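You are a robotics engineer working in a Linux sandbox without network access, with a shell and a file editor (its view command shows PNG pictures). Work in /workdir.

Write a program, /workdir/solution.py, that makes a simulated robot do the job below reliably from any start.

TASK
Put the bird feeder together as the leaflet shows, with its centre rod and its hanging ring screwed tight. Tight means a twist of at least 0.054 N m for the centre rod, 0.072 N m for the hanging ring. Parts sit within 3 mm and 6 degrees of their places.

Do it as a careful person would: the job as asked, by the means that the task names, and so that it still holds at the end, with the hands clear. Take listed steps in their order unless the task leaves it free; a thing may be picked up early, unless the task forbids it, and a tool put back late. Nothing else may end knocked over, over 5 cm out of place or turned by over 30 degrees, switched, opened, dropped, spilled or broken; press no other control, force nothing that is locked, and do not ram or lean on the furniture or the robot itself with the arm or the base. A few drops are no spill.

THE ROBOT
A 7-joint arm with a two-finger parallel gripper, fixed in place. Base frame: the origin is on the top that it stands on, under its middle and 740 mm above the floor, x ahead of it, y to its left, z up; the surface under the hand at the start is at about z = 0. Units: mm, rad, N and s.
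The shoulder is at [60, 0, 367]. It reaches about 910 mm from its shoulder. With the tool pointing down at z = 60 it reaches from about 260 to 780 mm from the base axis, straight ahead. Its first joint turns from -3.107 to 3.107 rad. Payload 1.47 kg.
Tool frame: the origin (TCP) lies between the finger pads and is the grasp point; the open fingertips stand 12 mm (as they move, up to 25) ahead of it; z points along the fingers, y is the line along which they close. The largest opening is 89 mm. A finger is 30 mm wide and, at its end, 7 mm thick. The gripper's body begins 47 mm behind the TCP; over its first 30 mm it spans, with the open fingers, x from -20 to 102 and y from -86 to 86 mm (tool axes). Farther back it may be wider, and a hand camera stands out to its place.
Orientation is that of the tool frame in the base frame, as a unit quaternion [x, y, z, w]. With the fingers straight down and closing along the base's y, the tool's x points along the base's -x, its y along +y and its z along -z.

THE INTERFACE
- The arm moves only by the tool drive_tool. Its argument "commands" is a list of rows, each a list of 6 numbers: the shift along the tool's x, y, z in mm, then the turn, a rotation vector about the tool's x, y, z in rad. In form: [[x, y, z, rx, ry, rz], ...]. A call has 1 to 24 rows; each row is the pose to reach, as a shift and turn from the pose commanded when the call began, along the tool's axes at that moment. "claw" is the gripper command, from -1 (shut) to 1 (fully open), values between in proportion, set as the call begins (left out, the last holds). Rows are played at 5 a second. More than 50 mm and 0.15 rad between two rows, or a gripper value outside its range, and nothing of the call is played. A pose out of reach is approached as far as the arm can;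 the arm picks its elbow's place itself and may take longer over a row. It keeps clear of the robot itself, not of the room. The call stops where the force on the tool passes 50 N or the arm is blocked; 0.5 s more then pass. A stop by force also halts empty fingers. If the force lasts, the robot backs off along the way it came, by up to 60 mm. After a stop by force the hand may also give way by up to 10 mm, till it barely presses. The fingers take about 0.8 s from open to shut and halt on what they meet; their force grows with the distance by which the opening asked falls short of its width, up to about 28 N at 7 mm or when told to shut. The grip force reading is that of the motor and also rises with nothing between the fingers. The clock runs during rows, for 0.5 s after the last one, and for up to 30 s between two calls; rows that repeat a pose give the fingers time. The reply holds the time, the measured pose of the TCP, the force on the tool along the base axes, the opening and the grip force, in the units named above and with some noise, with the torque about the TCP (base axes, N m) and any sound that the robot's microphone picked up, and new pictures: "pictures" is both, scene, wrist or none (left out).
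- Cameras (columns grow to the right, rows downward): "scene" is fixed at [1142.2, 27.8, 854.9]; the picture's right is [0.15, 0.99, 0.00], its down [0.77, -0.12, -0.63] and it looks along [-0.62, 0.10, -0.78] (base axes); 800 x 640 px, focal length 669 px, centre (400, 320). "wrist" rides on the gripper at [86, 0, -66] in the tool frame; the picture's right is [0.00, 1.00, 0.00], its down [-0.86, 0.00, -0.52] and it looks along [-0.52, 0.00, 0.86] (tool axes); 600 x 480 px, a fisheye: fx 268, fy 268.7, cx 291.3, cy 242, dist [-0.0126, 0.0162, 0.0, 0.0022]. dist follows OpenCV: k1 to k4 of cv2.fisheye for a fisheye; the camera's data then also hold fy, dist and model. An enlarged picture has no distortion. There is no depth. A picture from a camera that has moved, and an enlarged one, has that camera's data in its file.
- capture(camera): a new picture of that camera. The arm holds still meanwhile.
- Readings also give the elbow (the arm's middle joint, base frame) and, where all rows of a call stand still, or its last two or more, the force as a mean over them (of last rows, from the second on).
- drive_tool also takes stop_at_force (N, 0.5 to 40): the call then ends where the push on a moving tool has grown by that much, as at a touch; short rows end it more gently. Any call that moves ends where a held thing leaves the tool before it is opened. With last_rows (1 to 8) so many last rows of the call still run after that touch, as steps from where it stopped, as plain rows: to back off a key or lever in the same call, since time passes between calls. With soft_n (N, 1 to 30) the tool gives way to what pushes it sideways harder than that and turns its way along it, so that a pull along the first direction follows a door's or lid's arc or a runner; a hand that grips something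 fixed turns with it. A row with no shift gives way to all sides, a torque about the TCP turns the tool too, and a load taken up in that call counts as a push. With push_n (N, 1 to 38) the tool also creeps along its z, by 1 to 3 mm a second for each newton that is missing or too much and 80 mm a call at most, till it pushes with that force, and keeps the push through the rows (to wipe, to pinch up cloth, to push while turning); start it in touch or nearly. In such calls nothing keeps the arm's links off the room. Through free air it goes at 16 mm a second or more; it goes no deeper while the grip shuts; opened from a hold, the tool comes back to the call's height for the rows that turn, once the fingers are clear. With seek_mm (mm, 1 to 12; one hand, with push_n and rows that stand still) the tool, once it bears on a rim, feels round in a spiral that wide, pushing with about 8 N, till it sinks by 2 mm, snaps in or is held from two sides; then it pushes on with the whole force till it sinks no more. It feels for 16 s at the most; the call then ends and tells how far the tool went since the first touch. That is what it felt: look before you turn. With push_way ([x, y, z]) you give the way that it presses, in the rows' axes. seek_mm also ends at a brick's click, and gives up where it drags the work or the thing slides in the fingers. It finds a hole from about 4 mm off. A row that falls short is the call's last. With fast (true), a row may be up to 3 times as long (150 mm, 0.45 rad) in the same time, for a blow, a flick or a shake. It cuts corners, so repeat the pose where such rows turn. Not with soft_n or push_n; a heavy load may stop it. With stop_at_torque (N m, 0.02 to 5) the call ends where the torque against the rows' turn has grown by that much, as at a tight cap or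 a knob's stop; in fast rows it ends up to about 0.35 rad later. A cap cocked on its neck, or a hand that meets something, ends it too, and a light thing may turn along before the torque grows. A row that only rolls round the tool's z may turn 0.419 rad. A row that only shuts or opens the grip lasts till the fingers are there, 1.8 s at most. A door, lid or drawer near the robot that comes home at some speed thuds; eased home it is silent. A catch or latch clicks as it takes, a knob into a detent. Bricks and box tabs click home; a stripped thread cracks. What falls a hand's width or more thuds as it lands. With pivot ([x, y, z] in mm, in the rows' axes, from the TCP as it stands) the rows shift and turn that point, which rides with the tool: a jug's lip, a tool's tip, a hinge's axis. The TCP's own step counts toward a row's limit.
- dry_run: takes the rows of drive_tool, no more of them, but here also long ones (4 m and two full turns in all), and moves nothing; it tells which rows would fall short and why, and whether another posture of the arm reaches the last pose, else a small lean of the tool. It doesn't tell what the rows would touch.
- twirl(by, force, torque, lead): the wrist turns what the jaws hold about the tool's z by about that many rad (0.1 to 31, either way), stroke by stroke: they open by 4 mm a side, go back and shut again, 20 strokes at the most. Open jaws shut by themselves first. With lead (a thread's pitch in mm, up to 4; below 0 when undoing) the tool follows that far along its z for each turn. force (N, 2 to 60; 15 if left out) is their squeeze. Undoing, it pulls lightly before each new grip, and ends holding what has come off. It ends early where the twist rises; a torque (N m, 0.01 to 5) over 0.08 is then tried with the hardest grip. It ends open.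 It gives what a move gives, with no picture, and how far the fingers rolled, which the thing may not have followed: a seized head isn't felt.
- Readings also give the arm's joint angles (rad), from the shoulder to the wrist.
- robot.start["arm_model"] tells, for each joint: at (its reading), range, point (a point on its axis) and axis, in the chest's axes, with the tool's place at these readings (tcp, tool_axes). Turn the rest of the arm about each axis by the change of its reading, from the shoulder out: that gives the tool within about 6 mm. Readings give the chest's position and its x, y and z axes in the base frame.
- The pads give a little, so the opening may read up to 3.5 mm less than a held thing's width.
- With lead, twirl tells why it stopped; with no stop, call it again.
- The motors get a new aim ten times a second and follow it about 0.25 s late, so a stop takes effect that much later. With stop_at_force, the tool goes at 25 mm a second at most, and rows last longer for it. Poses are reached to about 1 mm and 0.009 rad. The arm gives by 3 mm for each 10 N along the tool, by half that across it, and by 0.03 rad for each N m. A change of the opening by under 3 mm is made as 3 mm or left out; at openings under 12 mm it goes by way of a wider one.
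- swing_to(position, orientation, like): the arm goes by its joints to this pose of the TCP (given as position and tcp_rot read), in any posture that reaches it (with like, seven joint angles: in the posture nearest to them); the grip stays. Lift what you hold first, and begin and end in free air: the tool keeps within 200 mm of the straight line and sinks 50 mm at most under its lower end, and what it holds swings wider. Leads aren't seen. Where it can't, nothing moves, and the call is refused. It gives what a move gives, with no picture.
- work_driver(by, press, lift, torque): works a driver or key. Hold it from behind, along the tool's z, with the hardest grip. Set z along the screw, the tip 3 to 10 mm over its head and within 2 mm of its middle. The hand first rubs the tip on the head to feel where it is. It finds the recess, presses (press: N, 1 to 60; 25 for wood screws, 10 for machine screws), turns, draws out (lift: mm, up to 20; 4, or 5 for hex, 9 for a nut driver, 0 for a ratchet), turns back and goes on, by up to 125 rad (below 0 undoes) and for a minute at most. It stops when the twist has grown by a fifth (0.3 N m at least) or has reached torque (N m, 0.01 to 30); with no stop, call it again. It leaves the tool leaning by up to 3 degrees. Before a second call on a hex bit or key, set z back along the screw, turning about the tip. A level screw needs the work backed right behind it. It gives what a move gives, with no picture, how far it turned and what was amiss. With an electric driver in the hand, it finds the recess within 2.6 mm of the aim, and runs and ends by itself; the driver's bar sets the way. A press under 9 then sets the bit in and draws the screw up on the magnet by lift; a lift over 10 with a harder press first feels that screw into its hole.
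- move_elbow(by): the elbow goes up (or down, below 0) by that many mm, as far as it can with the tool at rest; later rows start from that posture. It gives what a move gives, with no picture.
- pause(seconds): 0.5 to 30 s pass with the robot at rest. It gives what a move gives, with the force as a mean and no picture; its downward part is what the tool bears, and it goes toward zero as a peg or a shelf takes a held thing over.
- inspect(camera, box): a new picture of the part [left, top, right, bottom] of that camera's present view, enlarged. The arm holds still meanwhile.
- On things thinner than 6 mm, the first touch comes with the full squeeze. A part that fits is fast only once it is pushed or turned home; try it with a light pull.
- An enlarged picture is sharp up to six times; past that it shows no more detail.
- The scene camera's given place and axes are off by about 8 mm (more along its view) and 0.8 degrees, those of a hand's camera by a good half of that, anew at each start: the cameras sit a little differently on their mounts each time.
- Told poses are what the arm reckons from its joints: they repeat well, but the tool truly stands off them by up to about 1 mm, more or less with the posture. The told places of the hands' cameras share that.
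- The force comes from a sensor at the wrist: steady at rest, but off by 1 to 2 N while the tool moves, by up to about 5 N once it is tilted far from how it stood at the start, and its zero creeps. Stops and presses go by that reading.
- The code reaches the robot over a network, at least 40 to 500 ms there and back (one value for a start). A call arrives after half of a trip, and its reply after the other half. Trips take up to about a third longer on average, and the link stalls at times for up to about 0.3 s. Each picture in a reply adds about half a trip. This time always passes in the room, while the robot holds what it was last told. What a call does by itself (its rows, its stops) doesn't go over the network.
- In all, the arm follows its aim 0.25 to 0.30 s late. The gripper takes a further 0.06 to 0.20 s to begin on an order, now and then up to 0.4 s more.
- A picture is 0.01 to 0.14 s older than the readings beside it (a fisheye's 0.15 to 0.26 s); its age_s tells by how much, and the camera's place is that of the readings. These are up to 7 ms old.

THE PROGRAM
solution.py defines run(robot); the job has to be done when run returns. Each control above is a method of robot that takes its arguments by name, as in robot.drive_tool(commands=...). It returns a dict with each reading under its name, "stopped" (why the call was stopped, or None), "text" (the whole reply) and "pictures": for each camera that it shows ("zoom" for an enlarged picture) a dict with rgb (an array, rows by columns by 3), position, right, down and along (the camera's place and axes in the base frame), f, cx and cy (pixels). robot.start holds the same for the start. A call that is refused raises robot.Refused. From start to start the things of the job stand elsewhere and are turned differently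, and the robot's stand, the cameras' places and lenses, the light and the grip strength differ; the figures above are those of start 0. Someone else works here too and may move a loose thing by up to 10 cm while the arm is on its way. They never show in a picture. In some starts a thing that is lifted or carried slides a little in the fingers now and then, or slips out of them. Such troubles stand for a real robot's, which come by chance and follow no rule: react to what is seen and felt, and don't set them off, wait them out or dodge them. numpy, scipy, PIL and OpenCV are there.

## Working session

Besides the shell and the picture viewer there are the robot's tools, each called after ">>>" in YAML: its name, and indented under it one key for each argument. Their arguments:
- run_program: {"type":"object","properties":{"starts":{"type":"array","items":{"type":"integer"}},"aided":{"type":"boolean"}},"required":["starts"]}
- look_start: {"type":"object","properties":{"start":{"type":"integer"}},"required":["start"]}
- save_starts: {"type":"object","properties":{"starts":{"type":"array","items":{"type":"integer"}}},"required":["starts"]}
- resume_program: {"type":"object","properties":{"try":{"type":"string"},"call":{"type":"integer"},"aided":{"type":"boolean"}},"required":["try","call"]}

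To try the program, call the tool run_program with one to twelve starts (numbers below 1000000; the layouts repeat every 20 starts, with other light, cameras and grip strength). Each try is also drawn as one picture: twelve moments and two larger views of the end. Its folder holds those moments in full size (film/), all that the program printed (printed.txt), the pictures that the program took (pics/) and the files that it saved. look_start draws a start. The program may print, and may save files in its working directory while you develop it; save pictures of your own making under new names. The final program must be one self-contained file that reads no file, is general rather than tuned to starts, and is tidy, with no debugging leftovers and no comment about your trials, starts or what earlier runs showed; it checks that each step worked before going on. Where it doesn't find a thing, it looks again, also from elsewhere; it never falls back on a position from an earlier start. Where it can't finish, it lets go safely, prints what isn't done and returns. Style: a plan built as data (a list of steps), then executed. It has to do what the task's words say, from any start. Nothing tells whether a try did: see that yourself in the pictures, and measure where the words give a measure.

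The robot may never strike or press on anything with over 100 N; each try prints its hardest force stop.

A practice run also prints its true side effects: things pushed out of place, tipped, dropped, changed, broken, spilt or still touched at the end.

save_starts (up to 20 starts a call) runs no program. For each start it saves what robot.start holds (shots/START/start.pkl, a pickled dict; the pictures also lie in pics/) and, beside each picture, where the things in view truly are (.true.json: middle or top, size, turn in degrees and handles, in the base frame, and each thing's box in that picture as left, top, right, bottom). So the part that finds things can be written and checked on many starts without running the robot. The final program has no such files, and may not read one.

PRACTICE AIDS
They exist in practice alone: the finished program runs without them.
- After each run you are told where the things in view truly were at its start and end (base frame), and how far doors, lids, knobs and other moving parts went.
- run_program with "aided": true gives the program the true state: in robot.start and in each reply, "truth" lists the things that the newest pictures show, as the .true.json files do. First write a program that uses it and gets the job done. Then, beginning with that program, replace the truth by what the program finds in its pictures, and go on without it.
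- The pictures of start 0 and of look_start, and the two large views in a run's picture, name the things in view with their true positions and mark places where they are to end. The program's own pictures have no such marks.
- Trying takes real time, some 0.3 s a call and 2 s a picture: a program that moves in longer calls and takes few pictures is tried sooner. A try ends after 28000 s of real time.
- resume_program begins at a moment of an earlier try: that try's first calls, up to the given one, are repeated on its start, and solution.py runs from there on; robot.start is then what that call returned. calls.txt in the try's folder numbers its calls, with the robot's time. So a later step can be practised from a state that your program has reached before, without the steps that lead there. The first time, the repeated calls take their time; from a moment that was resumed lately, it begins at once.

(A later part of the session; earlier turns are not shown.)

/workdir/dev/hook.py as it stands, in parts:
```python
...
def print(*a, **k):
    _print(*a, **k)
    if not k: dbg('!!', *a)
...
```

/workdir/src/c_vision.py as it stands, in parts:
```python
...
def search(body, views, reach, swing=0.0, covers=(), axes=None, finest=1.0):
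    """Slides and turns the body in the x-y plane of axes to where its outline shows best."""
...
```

View /workdir/runs/027_start96/film.png

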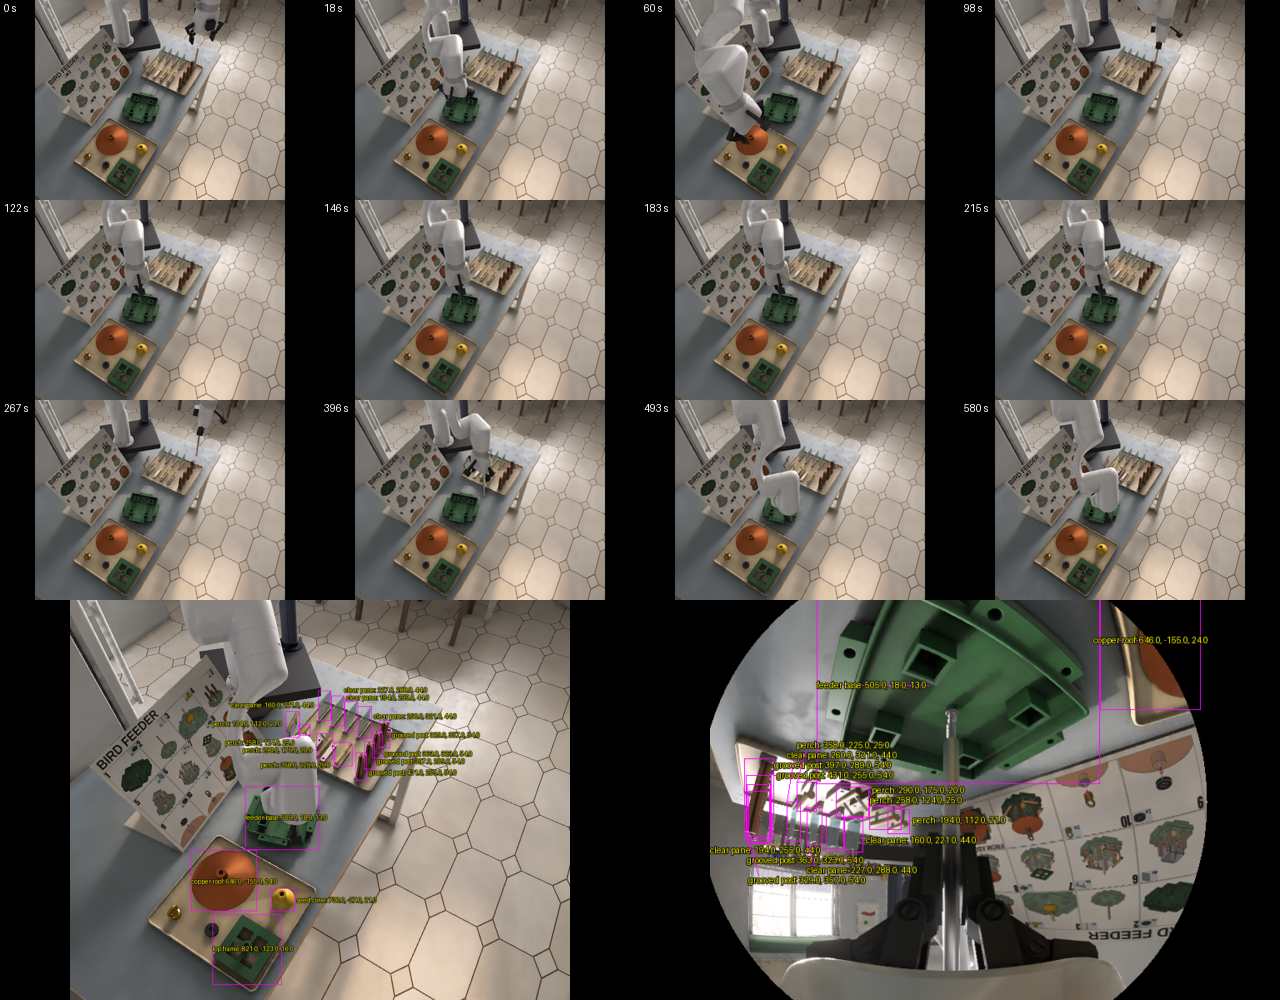

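```bash
cd /workdir; cat dev/t53.py; cat dev/t16.py; cat dev/hook.py; cat b build.sh; cat dev/x2.py; cat dev/x1.py | head -30
```

```text
# replay measure_load; print where it differs from the logged result
from t27 import *
import t27,tools
_L={}
def cached(run):
    if run not in _L: _L.clear(); _L[run]=tools.load(run)
    return _L[run]
import t24,t12
t27.load=t24.load=t12.load=cached
for run in sys.argv[2:]:
  lines=open(f'/workdir/runs/{run}/dbg.log').read().split('\n'); n=0
  for i,name,g,first,l in cases(run):
    if kind_of(name) not in sys.argv[1].split(','): continue
    job,V=prepare(run,i); job.sight.measure_load(V,KINDS[kind_of(name)].grips[g]); m=msgs[-1]; n+=1
    old=re.findall(r'\[(.*?)\]',l); o=np.array(old[0].split(),float); a=np.array(old[1].split(),float)
    if norm(o-m[1])>0.6 or norm(a-m[2])>0.8:
        k=lines.index(l.rstrip('\n')); z=[]
        for x in lines[k+1:]:
            mm=re.search(r'lower \[(.*?)\]',x)
            if mm: z.append(round(float(mm[1].split()[2])))
            elif 'replan' not in x: break
        print(run,i,name,'old',o,a,old[2],'new',m[1],m[2],m[3],'pokes',z,flush=True)
  print(run,n,'cases',flush=True)
from t12 import *
def upto(job,name):
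    for step in PLAN:
        if step.name==name: return step
        job.things[step.name].pose=job.things['base'].pose@step.seat
def relabel(job):
    b=job.things['base'].pose; out=job.arm.joints.bearing(b[:3,3]); job.things['base'].pose=b@spin(min(QUARTERS,key=lambda side:abs(wrap(heading(b)+side-out))))
if __name__=='__main__':
  for run in ('017_start1','017_start5'):
    job=state(run,'survey'); relabel(job)
    if run[-1]=='1': job.things['post 3']=Body(SHAPES['post'],pickle.load(open('l1post.pkl','rb')))
    for step in PLAN:
        p=job.things[step.name].pose.copy(); r=solve(job,step); print(run[-1],step.name,r)
        if r[-1][0]!='F':
            job.things[step.name].pose=p; report(job,step.name); report(job,step.name,job.things['base'].pose@step.seat,(step.mouth-step.seat[2,3]+20)*UP)
            job.things[step.name].pose=job.things['base'].pose@step.seat


# ======== development hooks (not part of the final program)
import pickle as _pk, time as _time, traceback as _tb, sys as _sys
np.set_printoptions(precision=2, suppress=True, linewidth=220)
_LOG = []; _CALLS = [0]; _STATE = {}
def xyz(T): return np.r_[T[:3, 3], np.degrees(heading(T)), np.degrees(lean(T))].round(2)
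class _Robot:
    def __init__(s, r): s.r = r; s.start = r.start; s.Refused = r.Refused; s.f = open('calls.log', 'w')
    def __getattr__(s, name):
        def call(**k):
            t = _time.time(); a = getattr(s.r, name)(**k); _CALLS[0] += 1
            if a.get('truth'): _STATE['truth'] = a['truth']
            kk = {x: y for x, y in k.items() if x not in ('commands', 'like', 'orientation')}
            extra = [l for l in a['text'].split('\n') if l.split(':')[0] not in ('time', 'position', 'tcp_rot', 'ft_force', 'moment', 'finger_gap', 'grasp_force', 'joint angles', 'elbow', 'chest position', 'chest axes', "joints allow a turn about the tool's z of")] if name not in ('inspect', 'capture') else ''
            if name in ('inspect', 'capture'): print(_CALLS[0], name, kk, 'pic', len(_LOG), file=s.f, flush=True)
            else: print(_CALLS[0], name, kk, len(k.get('commands', ())), np.array(k['commands'][-1]) if 'commands' in k else '', '->', a.get('time'), a.get('position'), 'f', a.get('ft_force'), 'm', a.get('moment'), 'gap', a.get('finger_gap'), 'q', np.array(a.get('joint angles', [])), extra, '%.1fs' % (_time.time() - t), file=s.f, flush=True)
            return a
        return call
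_view_init = View.__init__
def _init(self, picture, tool=None, mount=None, *a, **k):
    _view_init(self, picture, tool, mount, *a, **k)
    arm = _STATE.get('arm'); space = _STATE.get('space')
    self.index = len(_LOG)
    _LOG.append(dict(pic=picture, tint=self.tint, tool=tool, mount=mount, call=_CALLS[0], opening=arm and arm.opening, truth=_STATE.get('truth'),
                     held=arm and arm.held and (_kind(arm.held), arm.held.pose.copy()),
                     things=space and {n: b.pose.copy() for n, b in space.things.items()}, at=arm and arm.tool, scene=arm and arm.scene and arm.scene.pose))
    with open('log.stream', 'ab') as f: _pk.dump(_LOG[-1], f)
    if len(_LOG) > 8: _LOG[-1] = None
View.__init__ = _init
def _kind(body): return [k for k, v in SHAPES.items() if v is body.shape][0]
_space_init = Space.__init__
def _sinit(self, arm): _space_init(self, arm); _STATE.update(arm=arm, space=self)
Space.__init__ = _sinit
_DBG = open('dbg.log', 'w')
def dbg(*a): _print('#%d' % (_CALLS[0] + _STATE.get('call0', 0)), 'p%d' % (len(_LOG) - 1), *a, file=_DBG, flush=True)
_print = print
def print(*a, **k):
    _print(*a, **k)
    if not k: dbg('!!', *a)
_run = run
def run(robot):
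    t = _time.time()
    try:
        (dev_main if 'dev_main' in globals() else _run)(_Robot(robot))
    except Exception:
        _tb.print_exc(file=_sys.stdout); _tb.print_exc(file=_DBG); _DBG.flush()
    finally:
        sp = _STATE.get('space')
        _pk.dump(dict(things=sp and {n: b.pose for n, b in sp.things.items()}, mount=sp and sp.arm.mount), open('log.pkl', 'wb'))
        print('calls', _CALLS[0], 'pictures', len(_LOG), 'real %.0f s' % (_time.time() - t), 'cpu %.0f s' % _time.process_time(), 'MB %.0f' % (__import__('resource').getrusage(0).ru_maxrss / 1e3))
#!/bin/bash
# ./b LAST [resume state]
cd /workdir; printf 'LAST = "%s"\nRESUME = "%s"\n' "$1" "${2:+/workdir/runs/$2}" > /tmp/cfg.py; ./build.sh dev "dev/x1.py /tmp/cfg.py"
#!/bin/bash
# build.sh            -> final program;  build.sh dev [extra.py] -> with development hooks
cd /workdir
if [ "$1" = dev ]; then cat src/*.py dev/hook.py $2 > solution.py; else cat src/*.py | grep -v '^\s*dbg(' > solution.py; fi
python3 -m py_compile solution.py && wc -l solution.py; rm -rf __pycache__

# sabotage: the first pane is let go beside its holder, so that it topples
_pick = Job.pick
def _sab(self, step):
    _pick(self, step)
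    if step.name == "pane 1" and self.arm.held and not _STATE.get('dropped'):
        _STATE['dropped'] = True; arm = self.arm
        side = 1 if int(abs(self.things['base'].pose[0, 3])) % 2 else -1
        arm.line(shifted(arm.tool, side * 9 * self.things['rack'].pose[:3, 1]), 5)
        place = arm.load.centre; arm.held = None; dbg("SABOTAGE", side)
        arm.fingers(45); arm.line(backed(arm.tool, 60), 8)
        raise Trouble("dropped on purpose", place)
Job.pick = _sab
_reach = Job.reach
def _deep(self, name, grip):
    if kind_of(name) == "pane" and grip.width > 70:
        grip = replace(grip, tool=inv(self.things[name].pose) @ raised(self.things[name].pose @ grip.tool, -1.2))
    _reach(self, name, grip)
Job.reach = _deep
ATTEMPTS = 16

def _save(job, tag):
    _pk.dump(dict(things={n: b.pose for n, b in job.things.items()}, mount=job.arm.mount, tint=job.arm.tint, feeder=job.sight.feeder, call=_CALLS[0] + _STATE.get('call0', 0),
                  wrist={k: v for k, v in _LOG[0]['pic'].items()}, scene=job.arm.scene.pose, scene_pic=_STATE['scene_pic']), open('state_%s.pkl' % tag.replace(' ', ''), 'wb'))
    print('==', tag, 'call', _CALLS[0] + _STATE.get('call0', 0), 'real %.0f' % (_time.time() - _T0))
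_T0 = _time.time()
def dev_main(robot):
    if RESUME:
        st = _pk.load(open(RESUME, 'rb')); robot.start.setdefault('pictures', {})['wrist'] = st['wrist']; _STATE['call0'] = st['call']
    job = Job(robot)
    if RESUME:
        job.things.update({n: Body(SHAPES[kind_of(n)], p) for n, p in st['things'].items()}); job.arm.mount = st['mount']; job.arm.tint = st['tint']; job.sight.feeder[:] = st['feeder']; _STATE['scene_pic'] = st['scene_pic']; job.arm.scene = View(st['scene_pic']); job.arm.scene.pose = st['scene']
    else:
        job.survey(); _STATE['scene_pic'] = _LOG[job.arm.scene.index]['pic']; _save(job, 'survey')
    for step in PLAN:
        if LAST == 'survey': return
        if step.name not in job.sight.feeder:
            job.fit(step); _save(job, step.name)
            if step.name == LAST: return
    print('review', job.sight.review())
```

```bash
cd /workdir; cat src/c_vision.py
```

```text
# ---------------------------------------------------------------- seeing

class View:
    """A picture with the pose of its camera (x right, y down, z ahead).

    tint is the table's colour in it; slack tells by how much its place may be off against the other pictures'.
    """

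    def __init__(self, picture, tool=None, mount=None, covers=(), tint=(-0.08, 0.08, 0)):
        self.rgb, self.tint, self.slack = picture["rgb"], tint, 0.0
        self.focal = np.array([picture["f"], picture.get("fy", picture["f"])])
        self.middle = np.array([picture["cx"], picture["cy"]])
        self.bend = picture.get("dist") if picture.get("model") == "fisheye" else None
        self.size = np.array(self.rgb.shape[1::-1])
        self.tool, self.covers = tool, list(covers)
        self.pose = told_pose(picture) if tool is None else tool @ mount
        self.tones = np.sqrt(self.rgb.astype(np.float32) + 4) * 16
        self.tones *= 170 / np.percentile(self.tones, 75)
        self.cache = {}
        self.open = self.inside(np.dstack(np.meshgrid(*map(np.arange, self.size)))).astype(np.float32)

    @property
    def eye(self):
        return self.pose[:3, 3]

    def pixels(self, local):
        """Picture places of points given in the camera's frame."""
        if self.bend is None:
            flat = local[..., :2] / np.maximum(local[..., 2:], 1e-3)
        else:
            out = norm(local[..., :2], axis=-1, keepdims=True) + 1e-9
            angle = np.arctan2(out, local[..., 2:])
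            flat = local[..., :2] / out * angle * np.polyval([*self.bend[::-1], 1], angle ** 2)
        return self.middle + self.focal * flat

    def project(self, points):
        return self.pixels((points - self.eye) @ self.pose[:3, :3])

    def inside(self, pixels, margin=4):
        within = ((pixels > margin) & (pixels < self.size - 1 - margin)).all(-1)
        if self.bend is not None:
            within &= norm(pixels - self.middle, axis=-1) < 1.07 * self.focal[0] - margin
        return within

    def scale(self, point):
        """Pixels to a millimetre at a point."""
        offset = point - self.eye
        return self.focal[0] / max(norm(offset) if self.bend is not None else offset @ self.pose[:3, 2], 1.0)

    def blurred(self, sigma):
        sigma = round(max(sigma, 0.8), 1)
        if sigma not in self.cache:
            self.cache[sigma] = cv2.GaussianBlur(self.tones, (0, 0), sigma)
        return self.cache[sigma]

    def colours(self):
        """Red and blue against green, and the brightness against the picture's, as logarithms."""
        logs = np.log(cv2.GaussianBlur(self.rgb.astype(np.float32), (0, 0), 1.0) + 6)
        green = logs[..., 1:2]
        return np.concatenate([logs[..., [0, 2]] - green, green - np.percentile(green, 65)], -1)

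    def likeness(self, kind):
        """From 0 to 1, how much each pixel has the colour of a kind of part."""
        if kind not in self.cache:
            middle, spread = COLOURS[kind]
            self.cache[kind] = np.exp(-0.5 * (((self.colours() - self.tint - middle) / spread) ** 2).sum(-1)).astype(np.float32)
        return self.cache[kind]

    def without(self, bodies):
        """A copy in which a search passes over the bodies."""
        view = copy.copy(self)
        view.open = self.open.copy()
        for body in (*self.covers, *bodies):
            for solid in body.shape.solids:
                local = carry(inv(self.pose) @ body.pose, solid.points)
                local = local[local[:, 2] > 0.3 * norm(local, axis=1)]
                if len(local) > 2 and solid.vertices[:, 2].max() > body.shape.floor:
                    hull = cv2.convexHull(self.pixels(local).round().astype(np.int32))
                    cv2.fillConvexPoly(view.open, hull, 0)
                    cv2.polylines(view.open, [hull], True, 0, 2)
        return view

    def sees(self, points, covers=()):
        seen = self.inside(self.project(points))
        for body in (*self.covers, *covers):
            if not body.shape.clear and seen.any():
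                seen[seen] = ~body.hides(points[seen], self.eye)
        return seen


def told_pose(picture):
    u, _, v = np.linalg.svd(np.array([picture["right"], picture["down"], picture["along"]]).T)
    return pose(picture["position"], u @ v)


def sample(image, pixels):
    """The image's values at any array of picture places."""
    flat = np.clip(pixels, -1e4, 1e4).reshape(-1, 2).astype(np.float32)
    grid = np.resize(flat, (len(flat) // 2048 + 1, 2048, 2))
    values = cv2.remap(image, grid, None, cv2.INTER_LINEAR, borderMode=cv2.BORDER_REPLICATE)
    return values.reshape(grid.shape[0] * 2048, -1)[:len(flat)].reshape(*pixels.shape[:-1], -1)


def visible_edges(body, view, covers, spacing=6.0):
    """The body's edge points that the view shows, so many pixels apart or more, with their normals in the picture."""
    eye, step = carry(inv(body.pose), view.eye), max(spacing / view.scale(body.centre), 0.8)
    points, ways = body.shape.outline(eye, step)
    shown = ~body.shape.hides(points, eye)
    points, ways = carry(body.pose, points[shown]), ways[shown] @ body.pose[:3, :3].T
    course = (view.project(points + 0.1 * step * ways) - view.project(points)) / 0.1
    shares = np.minimum(norm(course, axis=1) / spacing, 1) * view.sees(points, covers)
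    kept = np.diff(np.cumsum(shares).round(), prepend=0) > 0
    return points[kept], unit(course[kept])[:, ::-1] * (-1, 1)


@dataclass
class Match:
    """Edge points of a body and where one view shows edges next to them."""
    points: np.ndarray
    normals: np.ndarray
    pixels: np.ndarray
    weights: np.ndarray
    scale: float

    def misses(self, view, points):
        return ((view.project(points) - self.pixels) * self.normals).sum(-1) / self.scale


def match_edges(body, view, covers, window):
    points, normals = visible_edges(body, view, covers)
    scale = view.scale(body.centre)
    if not len(points):
        return Match(points, normals, normals, np.zeros(0), scale)
    pixels, reach = view.project(points), max(window * scale, 1.5)
    steps = np.arange(-reach - 1, reach + 1.01, 0.5)
    across = pixels[:, None] + steps[:, None] * normals[:, None]
    course = (normals[:, ::-1] * (1, -1))[:, None]
    profile = np.mean([sample(view.blurred(0.8), across + k * course) for k in (-2, 0, 2)], 0)
    slope, steps = norm(profile[:, 2:] - profile[:, :-2], axis=2), steps[1:-1]
    peaks = (slope[:, 1:-1] >= slope[:, 2:]) & (slope[:, 1:-1] >= slope[:, :-2])
    merit = peaks * np.sqrt(slope[:, 1:-1]) * np.exp(-0.85 * (steps[1:-1] / reach) ** 2)
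    best, rows = merit.argmax(1) + 1, np.arange(len(points))
    before, top, after = (slope[rows, best + k] for k in (-1, 0, 1))
    offset = steps[best] + np.clip(0.25 * (before - after) / np.minimum(before - 2 * top + after, -1e-6), -0.3, 0.3)
    weights = np.clip((top - 1.8) / 4, 0, 1) * (merit.max(1) > 0)
    return Match(points, normals, pixels + offset[:, None] * normals, weights, scale)


def edge_hits(body, view, covers, within=0.6):
    """For each visible point of the body's outline, whether the picture has an edge there; and its normal."""
    match = match_edges(body, view, covers, 2 * within + view.slack / 2)
    shifts = view.slack * plane_grid((1, 1), 1 / 3).reshape(-1, 3)[:, :2] if view.slack else np.zeros((1, 2))
    near = abs(match.misses(view, match.points) - shifts @ match.normals.T) < max(within, 0.8 / match.scale)
    return max(np.minimum(2 * match.weights, 1) * near, key=np.sum), match.normals


def borne_out(body, views, covers=(), within=0.6):
    return np.concatenate([edge_hits(body, view, covers, within)[0] for view in views])


def evidence(body, view, covers):
    """The outline's points that a picture bears out, less the others. Many that run the same way count as a few."""
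    hits, normals = edge_hits(body, view, covers)
    return ((2 * hits - 1) * np.minimum(14 / (abs(normals @ normals.T) > 0.97).sum(1), 1)).sum()


def support(body, views, covers=(), within=0.6):
    """The share of the body's visible outline that the pictures bear out."""
    hits = borne_out(body, views, covers, within)
    return hits.sum() / max(len(hits), 25)


def fit_outlines(sightings, placed, size, windows, first=None):
    """Fits some numbers, each expected near 0 with a spread of 1, to edges in pictures.

    sightings holds (shape, view, covers); placed(numbers) gives the pose of each shape.
    first holds the poses at which edges are sought the first time, if other than these.
    """
    change = np.zeros(size)
    for window in windows:
        poses, first = first or placed(change), None
        matches = [match_edges(Body(shape, at), view, covers, window) for (shape, view, covers), at in zip(sightings, poses)]
        points = [carry(inv(at), match.points) for at, match in zip(poses, matches)]
        trust = np.concatenate([match.weights * min(1.0, 40 / (len(match.points) + 1)) for match in matches]) / 0.2 ** 2
        if len(trust) < 6:
            break

        def misses(numbers):
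            return np.concatenate([match.misses(view, carry(at, local)) for match, (_, view, _), at, local
                                   in zip(matches, sightings, placed(numbers), points)])

        for _ in range(4):
            miss = misses(change)
            slopes = np.array([(misses(change + 1e-3 * step) - miss) / 1e-3 for step in np.eye(size)]).T
            weights = trust / (1 + (miss / max(0.35 * window, np.median(abs(miss)))) ** 2)
            change -= np.linalg.solve(slopes.T * weights @ slopes + np.eye(size), slopes.T @ (weights * miss) + change)
    return change


def nudge(numbers, freedom):
    change = numbers * np.array(freedom, float)
    return pose(change[:3], change[3:])


def refine(body, views, freedom, covers=(), axes=None, windows=(1.6, 1.1, 0.8, 0.6)):
    """The body, moved to fit the pictures.

    freedom holds the expected errors in three shifts and three turns along axes;
    these are the base frame's, at the body's middle, if left out.
    """
    axes = pose(body.centre) if axes is None else axes

    def moved(numbers):
        return axes @ nudge(numbers[:6], freedom) @ inv(axes) @ body.pose

    def placed(numbers):
        at = moved(numbers)
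        return [shifted(at, view.slack * view.pose[:3, :2] @ shift) for view, shift in zip(views, numbers[6:].reshape(-1, 2))]

    sightings = [(body.shape, view, covers) for view in views]
    return Body(body.shape, moved(fit_outlines(sightings, placed, 6 + 2 * len(views), windows)))


def best_fit(body, rivals, views, freedom, covers, axes=None, lead=12):
    """The body as fitted where it is, and its support.

    A rival place wins if it fits worse in no view, and better by a margin that grows, up to lead, the less likely it is.
    """
    axes = pose(body.centre) if axes is None else axes
    fits = [refine(start, views, freedom, covers, axes) for start in (body, *rivals)]
    merits = np.array([[evidence(fit, view, covers) for view in views] for fit in fits])
    gains = merits - merits[0]
    changes = [inv(axes) @ fit.pose @ inv(body.pose) @ axes for fit in fits]
    surprises = np.array([norm(np.r_[change[:3, 3], turn_of(change)] / freedom) ** 2 for change in changes])
    margins = gains.sum(1) + 2 * np.minimum(gains, 0).sum(1) - np.clip(1.5 * (surprises - surprises[0]), 4, lead)
    dbg("merits", merits.round(0).tolist(), np.array([norm(fit.vertices - fits[0].vertices, axis=1).max() for fit in fits[1:]]).round(1)) if len(rivals) > 1 and margins.max() > -4 else 0
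    best = fits[margins.argmax() if margins.max() > 0 else 0]
    return best, support(best, views, covers)


def refit(body, views, freedom, covers, reach, swing):
    """Fits a body anew around its place; one that leans a little is also tried upright."""
    upright = [Body(body.shape, level(body.pose, body.pose[2, 3]))] if 0.002 < lean(body.pose) < 0.05 else []
    rivals = [search(start, views, reach, swing, covers, finest=0.7) for start in (body, *upright)]
    return best_fit(body, rivals, views, freedom, covers)


def contrasts(body, views, covers, shifts, step):
    """For each shift of the body and each point of its outline, how strongly the picture changes across it."""
    columns = [np.zeros((len(shifts), 1))]
    for view in views:
        reach = max(0.6 * step * view.scale(body.centre), 1.2)
        points, normals = visible_edges(body, view, covers, max(7.0, 2 * reach))
        if len(points):
            pixels, image = view.project(points + shifts[:, None]), view.blurred(0.45 * reach)
            change = norm(sample(image, pixels + reach * normals) - sample(image, pixels - reach * normals), axis=2)
            columns.append(change / (change + 14) * sample(view.open, pixels)[..., 0])
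    return np.hstack(columns)


def turned(body, pivot, rotation):
    return Body(body.shape, pose(pivot, rotation) @ pose(-pivot) @ body.pose)


def best_of(bodies, views, covers, shifts, step):
    """Of some bodies, each tried at some shifts, the one whose outline shows best."""
    best = -np.inf, None
    for body in bodies:
        merits = (contrasts(body, views, covers, shifts, step) - 0.25).sum(1)
        best = max(best, (merits.max(), Body(body.shape, shifted(body.pose, shifts[merits.argmax()]))), key=score)
    return best[1]


def grid(reach, step):
    count = int(np.ceil(reach / step - 1e-6))
    return np.arange(-count, count + 1) * step


def plane_grid(reach, step):
    x, y = np.meshgrid(grid(reach[0], step), grid(reach[1], step))
    return np.stack([x, y, 0 * x], -1)


def search(body, views, reach, swing=0.0, covers=(), axes=None, finest=1.0):
    """Slides and turns the body in the x-y plane of axes to where its outline shows best."""
    axes = pose(body.centre) if axes is None else axes
    pivot, step = carry(inv(body.pose), axes[:3, 3]), max(finest, reach / 10, body.shape.radius * swing / 24)
    while True:
        turns = [turned(body, carry(body.pose, pivot), angle * axes[:3, 2]) for angle in grid(swing, 1.5 * step / body.shape.radius)]
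        body = best_of(turns, views, covers, plane_grid((reach, reach), step).reshape(-1, 3) @ axes[:3, :3].T, step)
        if step <= finest:
            return body
        reach, swing = 1.5 * step, min(swing, 2 * step / body.shape.radius)
        step = max(finest, step / 2.5)


def at_best_range(body, view, reach):
    """Moves the body toward the camera or away from it, to where its outline has the size that the picture shows."""
    sight = unit(body.centre - view.eye)
    bodies = [Body(body.shape, shifted(body.pose, length * sight)) for length in grid(reach, 1.5)]
    return search(best_of(bodies, [view], (), plane_grid((5, 5), 1.0).reshape(-1, 3), 1.0), [view], 2, 0.03, finest=0.7)


def register(view, body, reach, covers=()):
    """Corrects the pose of a picture that is up to reach off, so that it shows a body where that is."""
    axes, pixel = pose(body.centre, view.pose[:3, :3]), max(1 / view.scale(body.centre), 0.5)
    seen = search(body, [view], reach, reach / 1000, covers, axes, 1.4 * pixel)
    freedom = reach * np.array([1, 1, 1, 0.002, 0.002, 0.002])
    seen = refine(seen, [view], freedom, covers, axes, pixel * np.array([4, 4, 3, 3, 2, 2, 1.5]))
    view.pose = body.pose @ inv(seen.pose) @ view.pose


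def green_spots(view):
    """Where on the table a picture shows the largest green patches."""
    points = plane_grid((700, 900), 6.0) + (400, 0, 14)
    green, pixels = np.clip((view.tint - view.colours())[..., :2].min(-1) / 0.15, 0, 1), view.project(points)
    green = cv2.GaussianBlur(sample(green.astype(np.float32), pixels)[..., 0] * view.inside(pixels), (0, 0), 7.5)
    for _ in range(3):
        spot = points.reshape(-1, 3)[green.argmax()]
        green[norm(points - spot, axis=2) < 130] = 0
        yield spot * (1, 1, 0)


def colouring(body, views, kind, shifts=np.zeros((1, 3))):
    """For each shift of the body, how much its inside has the colour of its kind in every picture."""
    points = carry(body.pose, body.shape.core) + shifts[:, None]
    shares = [sample(view.likeness(kind) * view.open, view.project(points))[..., 0].mean(1) for view in views]
    return np.mean(shares, 0)


def resting(kind, tilt, yaw, place):
    """A loose part tipped about its x axis, with its middle over a place on which it rests."""
    body = Body(SHAPES[kind], spin(yaw) @ pose(rotation=(tilt, 0, 0)))
    body.pose = shifted(body.pose, place - (*body.centre[:2], body.vertices[:, 2].min()))
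    return body


def hunt(kind, views, middle, reach, tilt):
    """The likeliest places of a loose part within reach of a point."""
    shape, step = SHAPES[kind], 4.0
    shifts, finds = plane_grid((reach, reach), step).reshape(-1, 3), []
    period = 2 * np.pi if tilt else 2 * np.pi / len(KINDS[kind].turns)
    for yaw in np.arange(0, period, min(1.6 * step / shape.radius, 0.5)):
        body = resting(kind, tilt, yaw, middle)
        colour = 0.15 + colouring(body, views, kind, shifts)
        near = np.argsort(-colour)[:len(shifts) // (1 if kind in ("pane", "rod") else 12)]
        edges = [contrasts(body, views, (), some, step).mean(1) for some in np.array_split(shifts[near], len(near) // 3000 + 1)]
        scores = colour[near] * np.concatenate(edges) ** 2
        finds += [(scores[k], Body(shape, shifted(body.pose, shifts[near[k]]))) for k in np.argsort(-scores)[:6]]
    chosen = []
    for _, body in sorted(finds, key=score, reverse=True):
        if len(chosen) < 3 and not any(alike(body, other) for other in chosen):
            chosen.append(body)
    return chosen


def alike(a, b):
    return norm(a.centre - b.centre) < 0.5 * a.shape.radius and a.pose[:3, 2] @ b.pose[:3, 2] > 0.7


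def lean_into_place(body, views, covers, reach):
    """Fits a part that may lie in any way: it is turned about one axis after another, and slid all ways each time."""
    for step, swing in ((reach / 4, 0.3), (reach / 7, 0.15), (0.7, 0.06)):
        shifts = np.array(list(itertools.product(grid(4 * step, step), repeat=3)))
        for axis in (UP, *around(UP, 4)[:2] @ turn((0, 0, heading(body.pose))).T):
            turns = [turned(body, body.centre, angle * axis) for angle in grid(swing, 1.3 * step / body.shape.radius)]
            body = best_of(turns, views, covers, shifts[shifts[:, 2] >= min(-2 * step - body.vertices[:, 2].min(), 0)], step)
    return refine(body, views, (1.5, 1.5, 1.5, 0.04, 0.04, 0.04), covers, windows=(1.2, 0.9, 0.7, 0.6))
```

```bash
cd /workdir/dev; cat t27.py; cat t24.py | head -40; cat t12.py | head -40; cat tools.py | head -60; cat /tmp/e1.py | head -12; sed -n 1,60p ../src/b_shapes.py
```

```text
from t24 import *
import tools,re
msgs=[]; tools.dbg=lambda *a:msgs.append(a)
def cases(run):
    for l in open(f'/workdir/runs/{run}/dbg.log'):
        m=re.search(r'plan (\w+ ?\d?) (\w+) grip (\d+)',l)
        if m: name,g,first=m[1],int(m[3]),True
        m=re.search(r'#(\d+) p(\d+) load',l)
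        if m: yield int(m[2]),name,g,first,l; first=False
def prepare(run,i):
    L=load(run); ids=[i-2,i] if L['views'][i-2]['held'] and L['views'][i-2]['call']==L['views'][i]['call']-2 else [i-1,i]
    job,V,L=loadcase(run,ids); guide=min(GUIDES,key=lambda g:norm(job.things[g].centre[:2]-job.arm.load.centre[:2]))
    job.sight.feeder[:]=['base']+[n for n,b in job.things.items() if n not in GUIDES and job.space.bearer(b.centre)=='base']
    if ids[1]-ids[0]==2:
        frame=job.sight.follow(guide,[V[0],logview(L['views'][i-1])]); register(V[1],Body(job.sight.whole(guide).shape,frame),6,job.sight.covers(*job.sight.members(guide))); V[1].slack=.7
    else: V[1].slack=2
    return job,V
if __name__=='__main__':
  run=sys.argv[1]; ims=[]
  for i,name,g,first,l in cases(run):
    if len(sys.argv)>2 and i not in eval(sys.argv[2]): continue
    job,V=prepare(run,i); t=time.time()
    job.sight.measure_load(V,KINDS[kind_of(name)].grips[g]); print(i,name,g,*msgs[-1],'%.0fs'%(time.time()-t),flush=True)
    ims+=[overlay(v,[job.arm.load],size=400,pad=30) for v in V]
  show(ims[:16],4)
from t12 import *
def loadcase(run,ids):
    """ids: wrist close view, scene view"""
    L=load(run); l=L['views'][ids[-1]]; job=state(run); job.things.clear(); job.things.update(bodies(l))
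    arm=job.arm; arm.tool=l['at']; arm.opening=l['opening']; arm.held=Body(SHAPES[l['held'][0]],l['held'][1]); V=[logview(L['views'][i]) for i in ids]
    return job,V,L
if __name__=='__main__':
    run=sys.argv[1]; ids=eval(sys.argv[2]); job,V,L=loadcase(run,ids); arm=job.arm
    base=job.things['base']; register(V[1],base,6); V[1].slack=.7
    before=arm.load; after=Body(before.shape,arm.tool@L['views'][ids[-1]+1]['held'][1]) if L['views'][ids[-1]+1]['held'] else before
    print(xyz(before.pose),xyz(after.pose))
    for b in (before,after): print([('%.2f'%support(b,[v]),len(borne_out(b,[v]))) for v in V])
    show([overlay(v,[b],size=600,pad=40) for b in (before,after) for v in V],2)
from t11 import *
def state(run,tag=None):
    s=int(run.split('start')[1]); job=Job(FakeRobot(0))
    if tag: st=pickle.load(open(f'/workdir/runs/{run}/state_{tag}.pkl','rb')); th=st['things']; job.sight.feeder[:]=st['feeder']
    else: st=load(run); th=st['things']
    job.things.update({n:Body(SHAPES[kind_of(n)],p) for n,p in th.items()}); job.arm.mount=st['mount']; return job
if __name__=='__main__':
    job=state('017_start1'); report(job,'post 4'); report(job,'perch 2')
    job=state('017_start5'); step=PLAN[6]; report(job,'pane 1',job.things['base'].pose@step.seat,102*UP)
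    print(xyz(job.things['leaflet'].pose),xyz(job.things['base'].pose))
import sys,pickle,glob,json; sys.path.insert(0,'/workdir/dev')
import numpy as np
np.set_printoptions(precision=2,suppress=True,linewidth=200)
for f in sorted(glob.glob('/workdir/src/*.py')): exec(compile(open(f).read(),f,'exec'),globals())
from mont import mont
M0=np.array([[0,1,0],[-.8557,0,-.5175],[-.5175,0,.8557]]).T; m0=np.array([86,0,-66.])
def overlay(view,bodies,covers=(),crop=True,size=600,pad=15,gamma=1):
    U=[view.project(visible_edges(b,view,covers,3)[0]) for b in bodies]; A=np.vstack(U)
    lo,hi=np.zeros(2,int),view.size
    if crop and len(A): lo=np.maximum(A.min(0)-pad,0).astype(int); hi=np.minimum(A.max(0)+pad,view.size).astype(int)
    im=view.rgb[lo[1]:hi[1],lo[0]:hi[0]]; k=size/max(im.shape[:2]); im=cv2.resize(im,None,fx=k,fy=k,interpolation=cv2.INTER_CUBIC)
    if gamma!=1: im=(255*(im/255.)**gamma).astype(np.uint8)
    for j,V in enumerate(U):
        for u in (V-lo+.5)*k-.5: cv2.circle(im,tuple((u*16).astype(int).tolist()),11,[(255,0,255),(0,255,255),(255,255,0)][j%3],-1,16,4)
    return im
def oldview(l,cal=pickle.load(open('/workdir/dev/cal0.pkl','rb'))):
    if l['camera']=='scene': return View(l['pic'])
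    T=told_pose(l['pic'])[:3,:3]@M0.T
    return View(l['pic'],pose(l['pic']['position']-T@m0-[1.2,-1.2,0],T),pose(m0+cal[3:],turn(cal[:3])@M0))
def start(s): return pickle.load(open(f'/workdir/shots/{s}/start.pkl','rb'))
def truth(s): return json.load(open(f'/workdir/shots/{s}/pics/000_scene.true.json'))['things']
def show(ims,cols=3,size=None): mont(ims,min(cols,len(ims)),'/workdir/pics/m.png',size)
def xyz(T): return np.r_[T[:3,3],np.degrees(heading(T)),np.degrees(lean(T))]
def load(run):
    import os
    d=f'/workdir/runs/{run}/'; L=pickle.load(open(d+'log.pkl','rb')) if os.path.exists(d+'log.pkl') else {}
    if 'views' not in L:
        L['views']=[]
        with open(d+'log.stream','rb') as f:
            while f.peek(1): L['views'].append(pickle.load(f))
        L.setdefault('things',L['views'][-1]['things'])
    return L
def logview(l,mount=None):
    v=View(l['pic'],l['tool'],l['mount'] if mount is None else mount,[Body(hand_shape(round(l['opening']),False),l['tool'])] if l['tool'] is not None else [],l.get('tint',(-.08,.08,0)))
    if l['tool'] is None and l.get('scene') is not None: v.pose=l['scene']; v.covers=[Body(hand_shape(round(l['opening'])),l['at'])]
    return v
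def bodies(l): return {n:Body(SHAPES[n.split()[0]],p) for n,p in l['things'].items()}
class FakeRobot:
    def __init__(s,n): s.start=start(n)
def fake(n,things=None,mount=None,tool=None):
    arm=Arm(FakeRobot(n)); sp=Space(arm)
    if things: sp.things.update({k:Body(SHAPES[k.split()[0]],p.copy()) for k,p in things.items()})
    if mount is not None: arm.mount=mount
    if tool is not None: arm.tool=tool; arm.angles=arm.joints.solve(tool)
    return arm,sp
def dbg(*a): print(*a)
import sys; sys.path.insert(0,'/workdir/dev')
def sub(f,a,b):
    p='/workdir/src/'+f; s=open(p).read(); assert s.count(a)==1,(f,a,s.count(a)); open(p,'w').write(s.replace(a,b))
sub('d_arm.py','''        """Goes through free air to a pose; where the robot refuses a swing, it tries another way."""
        if abs(self.arm.angles[2]) > 0.35 and not self.links_clear(self.arm.angles, 15):
            self.arm.lift_elbow()
        for refusals in range(4):
            legs = next(itertools.islice(self.routes(goal), 3 * refusals, None), None)
            if legs is None:
                break
            try:
                for manner, tool, angles in legs:

# ---------------------------------------------------------------- the things
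# A part's frame lies in the middle of its foot, with z up as it stands in the feeder.

TRAY_FLOOR, TRAY_RIM = 4.0, 11.0
SOCKET, SOCKET_TOP, BASE_FLOOR = 40.0, 26.0, 8.0
LEDGE, LEDGE_TOP, PIN = 83.0, 22.0, 28.0
STUD_TOP, ROD_FOOT, ROD_TOP = 24.0, 14.0, 174.0
WIDEST = 89.0
PLAY = 2.3


def base_shape():
    shape = Shape(floor=BASE_FLOOR)
    shape.block((-73, -73, 0), (73, 73, BASE_FLOOR), seen=False)
    for side in map(spin, QUARTERS):
        shape.block((72, -73, 0), (75, 73, 26), side, seen=False)
        shape.block((74, -38, 0), (91, 38, LEDGE_TOP), side)
        shape.block((SOCKET - 11.3, SOCKET - 11.3, BASE_FLOOR - 1), (SOCKET + 11.3, SOCKET + 11.3, SOCKET_TOP), side)
        shape.square((SOCKET - 9.3,) * 2, (SOCKET + 9.3,) * 2, SOCKET_TOP, side)
        for y in (-PIN, PIN):
            shape.circle(carry(side, (LEDGE, y, LEDGE_TOP)), 3.4)
    shape.round((0, 0, BASE_FLOOR), (0, 0, ROD_FOOT), 5, rims=(False, True))
    shape.round((0, 0, ROD_FOOT), (0, 0, STUD_TOP - 1), 3, rims=(False, False))
    shape.circle((0, 0, STUD_TOP), 2)
    return shape


def rod_shape():
    shape = Shape()
    shape.round((0, 0, 0), (0, 0, 147), 5)
    shape.round((0, 0, 149), (0, 0, 159), 3, rims=(True, False))
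    shape.circle((0, 0, 160), 2.0)
    return shape


def funnel_shape(radius, brim, neck, shoulder, top):
    shape = Shape()
    shape.round((0, 0, 0), (0, 0, brim), radius, rims=(True, False))
    shape.round((0, 0, brim), (0, 0, shoulder), radius, neck)
    shape.round((0, 0, shoulder), (0, 0, top), neck, rims=(False, True))
    shape.circle((0, 0, top), 5.6)
    return shape


def post_shape():
    shape = Shape()
    shape.block((-4.2, -4.2, 0), (4.2, 4.2, 100), seen=False)
    for side in map(spin, QUARTERS):
        shape.block((2.2, 2.2, 0), (7.9, 7.9, 100), side, seen=False)
        path = carry(side, [(7.9, 2.2, 0), (7.9, 7.9, 0), (2.2, 7.9, 0)])
        shape.lines += [(point, point + 100 * UP) for point in path]
        shape.lines += [(path[k] + z * UP, path[k + 1] + z * UP) for k in (0, 1) for z in (0, 100)]
        for z in (0, 100):
            notch = carry(side, [(7.9, 2.2, z), (4.2, 2.2, z), (4.2, -2.2, z), (7.9, -2.2, z)])
            shape.lines += list(zip(notch, notch[1:]))
    return shape


def pane_shape():
```

```bash
cd /workdir; cat > dev/t70.py <<'E'
# largest fall of the gap between clamp and release, in every held period of earlier runs
import re,glob,sys,collections
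for f in sorted(glob.glob('/workdir/runs/02[2-7]_*/calls.log')):
    held=None; out=[]
    for l in open(f):
        m=re.search(r' gap ([\d.]+)',l)
        if not m: continue
        g=float(m[1]); c=re.search(r"'claw': (-?[\d.]+)",l)
        if c:
            if held and held[1]-held[2]>1.3: out.append(tuple(held))
            asked=(float(c[1])+1)*44.5
            held=[int(l.split()[0]),g,g] if asked<1 and g>1.2 else None
        elif held: held[2]=min(held[2],g)
    if out: print(f.split('/')[3],out)
E
python3 dev/t70.py
```

```text
026_start76 [(284, 2.8, 0.0)]
026_start77 [(214, 2.7, 0.0)]
027_start96 [(33, 9.6, 5.1)]
```

```bash
cd /workdir; grep -l -E "slipped|does not show in the fingers" runs/0[12]*/printed.txt | while read f; do d=$(dirname $f); echo "== $d"; grep -E "slipped|does not show in the fingers" $d/dbg.log | head -3; done; for x in "026_start76 283 288" "026_start77 213 218"; do set -- $x; sed -n "$2,$3p" runs/$1/calls.log | cut -c1-200; done
```

```text
== runs/018_start8
#299 p59 !! pane 3: the part slipped out of the fingers
== runs/020_start5
#299 p72 !! pane 3: the part slipped out of the fingers
== runs/022_start10
#484 p119 !! washer: the part slipped out of the fingers
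== runs/022_start19
#485 p116 !! washer: the part slipped out of the fingers
== runs/024_start22
#445 p113 !! washer: the part slipped out of the fingers
== runs/024_start34
#617 p122 !! frame: the part does not show in the fingers
== runs/026_start60
#490 p126 !! washer: the part slipped out of the fingers
== runs/026_start76
#285 p72 !! pane 4: the part slipped out of the fingers
== runs/026_start77
#215 p51 !! pane 1: the part slipped out of the fingers
283 drive_tool {'stop_at_force': 7} 11 [ 0.04 -0.04 39.96  0.   -0.    0.  ] -> 563.7 [166.8, 214.5, 92.5] f [-0.4, -0.2, -0.9] m [0.1, 0.07, -0.01] gap 12.8 q [0.54 0.09 0.12 2.89 1.25 0.72 0.26] [] 
284 drive_tool {'claw': -1.0} 2 [0. 0. 0. 0. 0. 0.] -> 564.9 [166.8, 214.5, 92.4] f [-0.3, 0.1, -1.1] m [0.11, 0.08, -0.01] gap 2.8 q [0.54 0.09 0.12 2.89 1.25 0.72 0.26] ['mean force: [-0.32, -0.06, 
285 drive_tool {'stop_at_force': 14} 7 [-16.42   0.06 -19.19   0.     0.    -0.  ] -> 567.0 [167.1, 214.0, 117.3] f [-0.4, 0.0, -1.4] m [0.11, 0.12, -0.02] gap 0.0 q [ 0.53 -0.05  0.12  2.93  1.15  0.
286 swing_to {'position': [201.77751738165074, 215.69372334854185, 284.5760037716203]} 0  -> 567.7 [167.0, 214.1, 117.2] f [-0.3, 0.2, -1.4] m [0.09, 0.13, 0.0] gap 0.0 q [ 0.53 -0.05  0.12  2.93  1.1
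287 swing_to {'position': [201.77751738165074, 215.69372334854185, 284.5760037716203]} 0  -> 570.0 [202.1, 215.4, 284.7] f [-0.6, -0.1, -0.8] m [0.02, -0.13, -0.01] gap 0.0 q [ 1.11 -0.83  0.06  2.86 
288 drive_tool {'claw': 1.0} 2 [0. 0. 0. 0. 0. 0.] -> 571.8 [201.9, 215.6, 284.8] f [-0.2, -0.4, -0.6] m [0.04, -0.05, 0.02] gap 88.8 q [ 1.11 -0.83  0.06  2.86 -0.23  1.05  1.38] ['mean force: [-0.31
213 drive_tool {'stop_at_force': 7} 12 [-0.1   0.04 40.05 -0.   -0.   -0.  ] -> 430.0 [258.8, 327.3, 91.6] f [-0.3, -0.6, -0.9] m [0.02, -0.12, 0.05] gap 13.2 q [ 1.34  0.46 -0.03  2.25 -0.72  0.95 -0
214 drive_tool {'claw': -1.0} 2 [0. 0. 0. 0. 0. 0.] -> 431.3 [258.7, 327.3, 91.7] f [-0.3, -0.8, -1.0] m [0.01, -0.13, 0.05] gap 2.7 q [ 1.34  0.46 -0.03  2.25 -0.72  0.95 -0.46] ['mean force: [-0.3, 
215 drive_tool {'stop_at_force': 14} 6 [-16.07  -0.09 -19.06   0.     0.     0.  ] -> 433.2 [258.8, 326.7, 117.0] f [-0.2, -0.7, -1.3] m [0.0, -0.15, 0.04] gap 0.0 q [ 1.33  0.39 -0.02  2.27 -0.7   0.
216 swing_to {'position': [239.90831948934812, 360.6458516840951, 286.9466636547477]} 0  -> 435.2 [239.6, 360.2, 286.8] f [0.7, 0.8, -0.7] m [-0.1, 0.11, 0.02] gap 0.0 q [ 1.08 -0.27 -0.06  2.48  0.27
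217 drive_tool {'claw': 1.0} 2 [0. 0. 0. 0. 0. 0.] -> 437.2 [239.6, 360.4, 286.7] f [0.5, 0.7, -0.6] m [-0.09, 0.09, 0.01] gap 88.8 q [ 1.08 -0.27 -0.06  2.48  0.27  0.81 -1.16] ['mean force: [0.7, 0.
218 inspect {'camera': 'wrist', 'box': [160, 96, 425, 360]} pic 52
```

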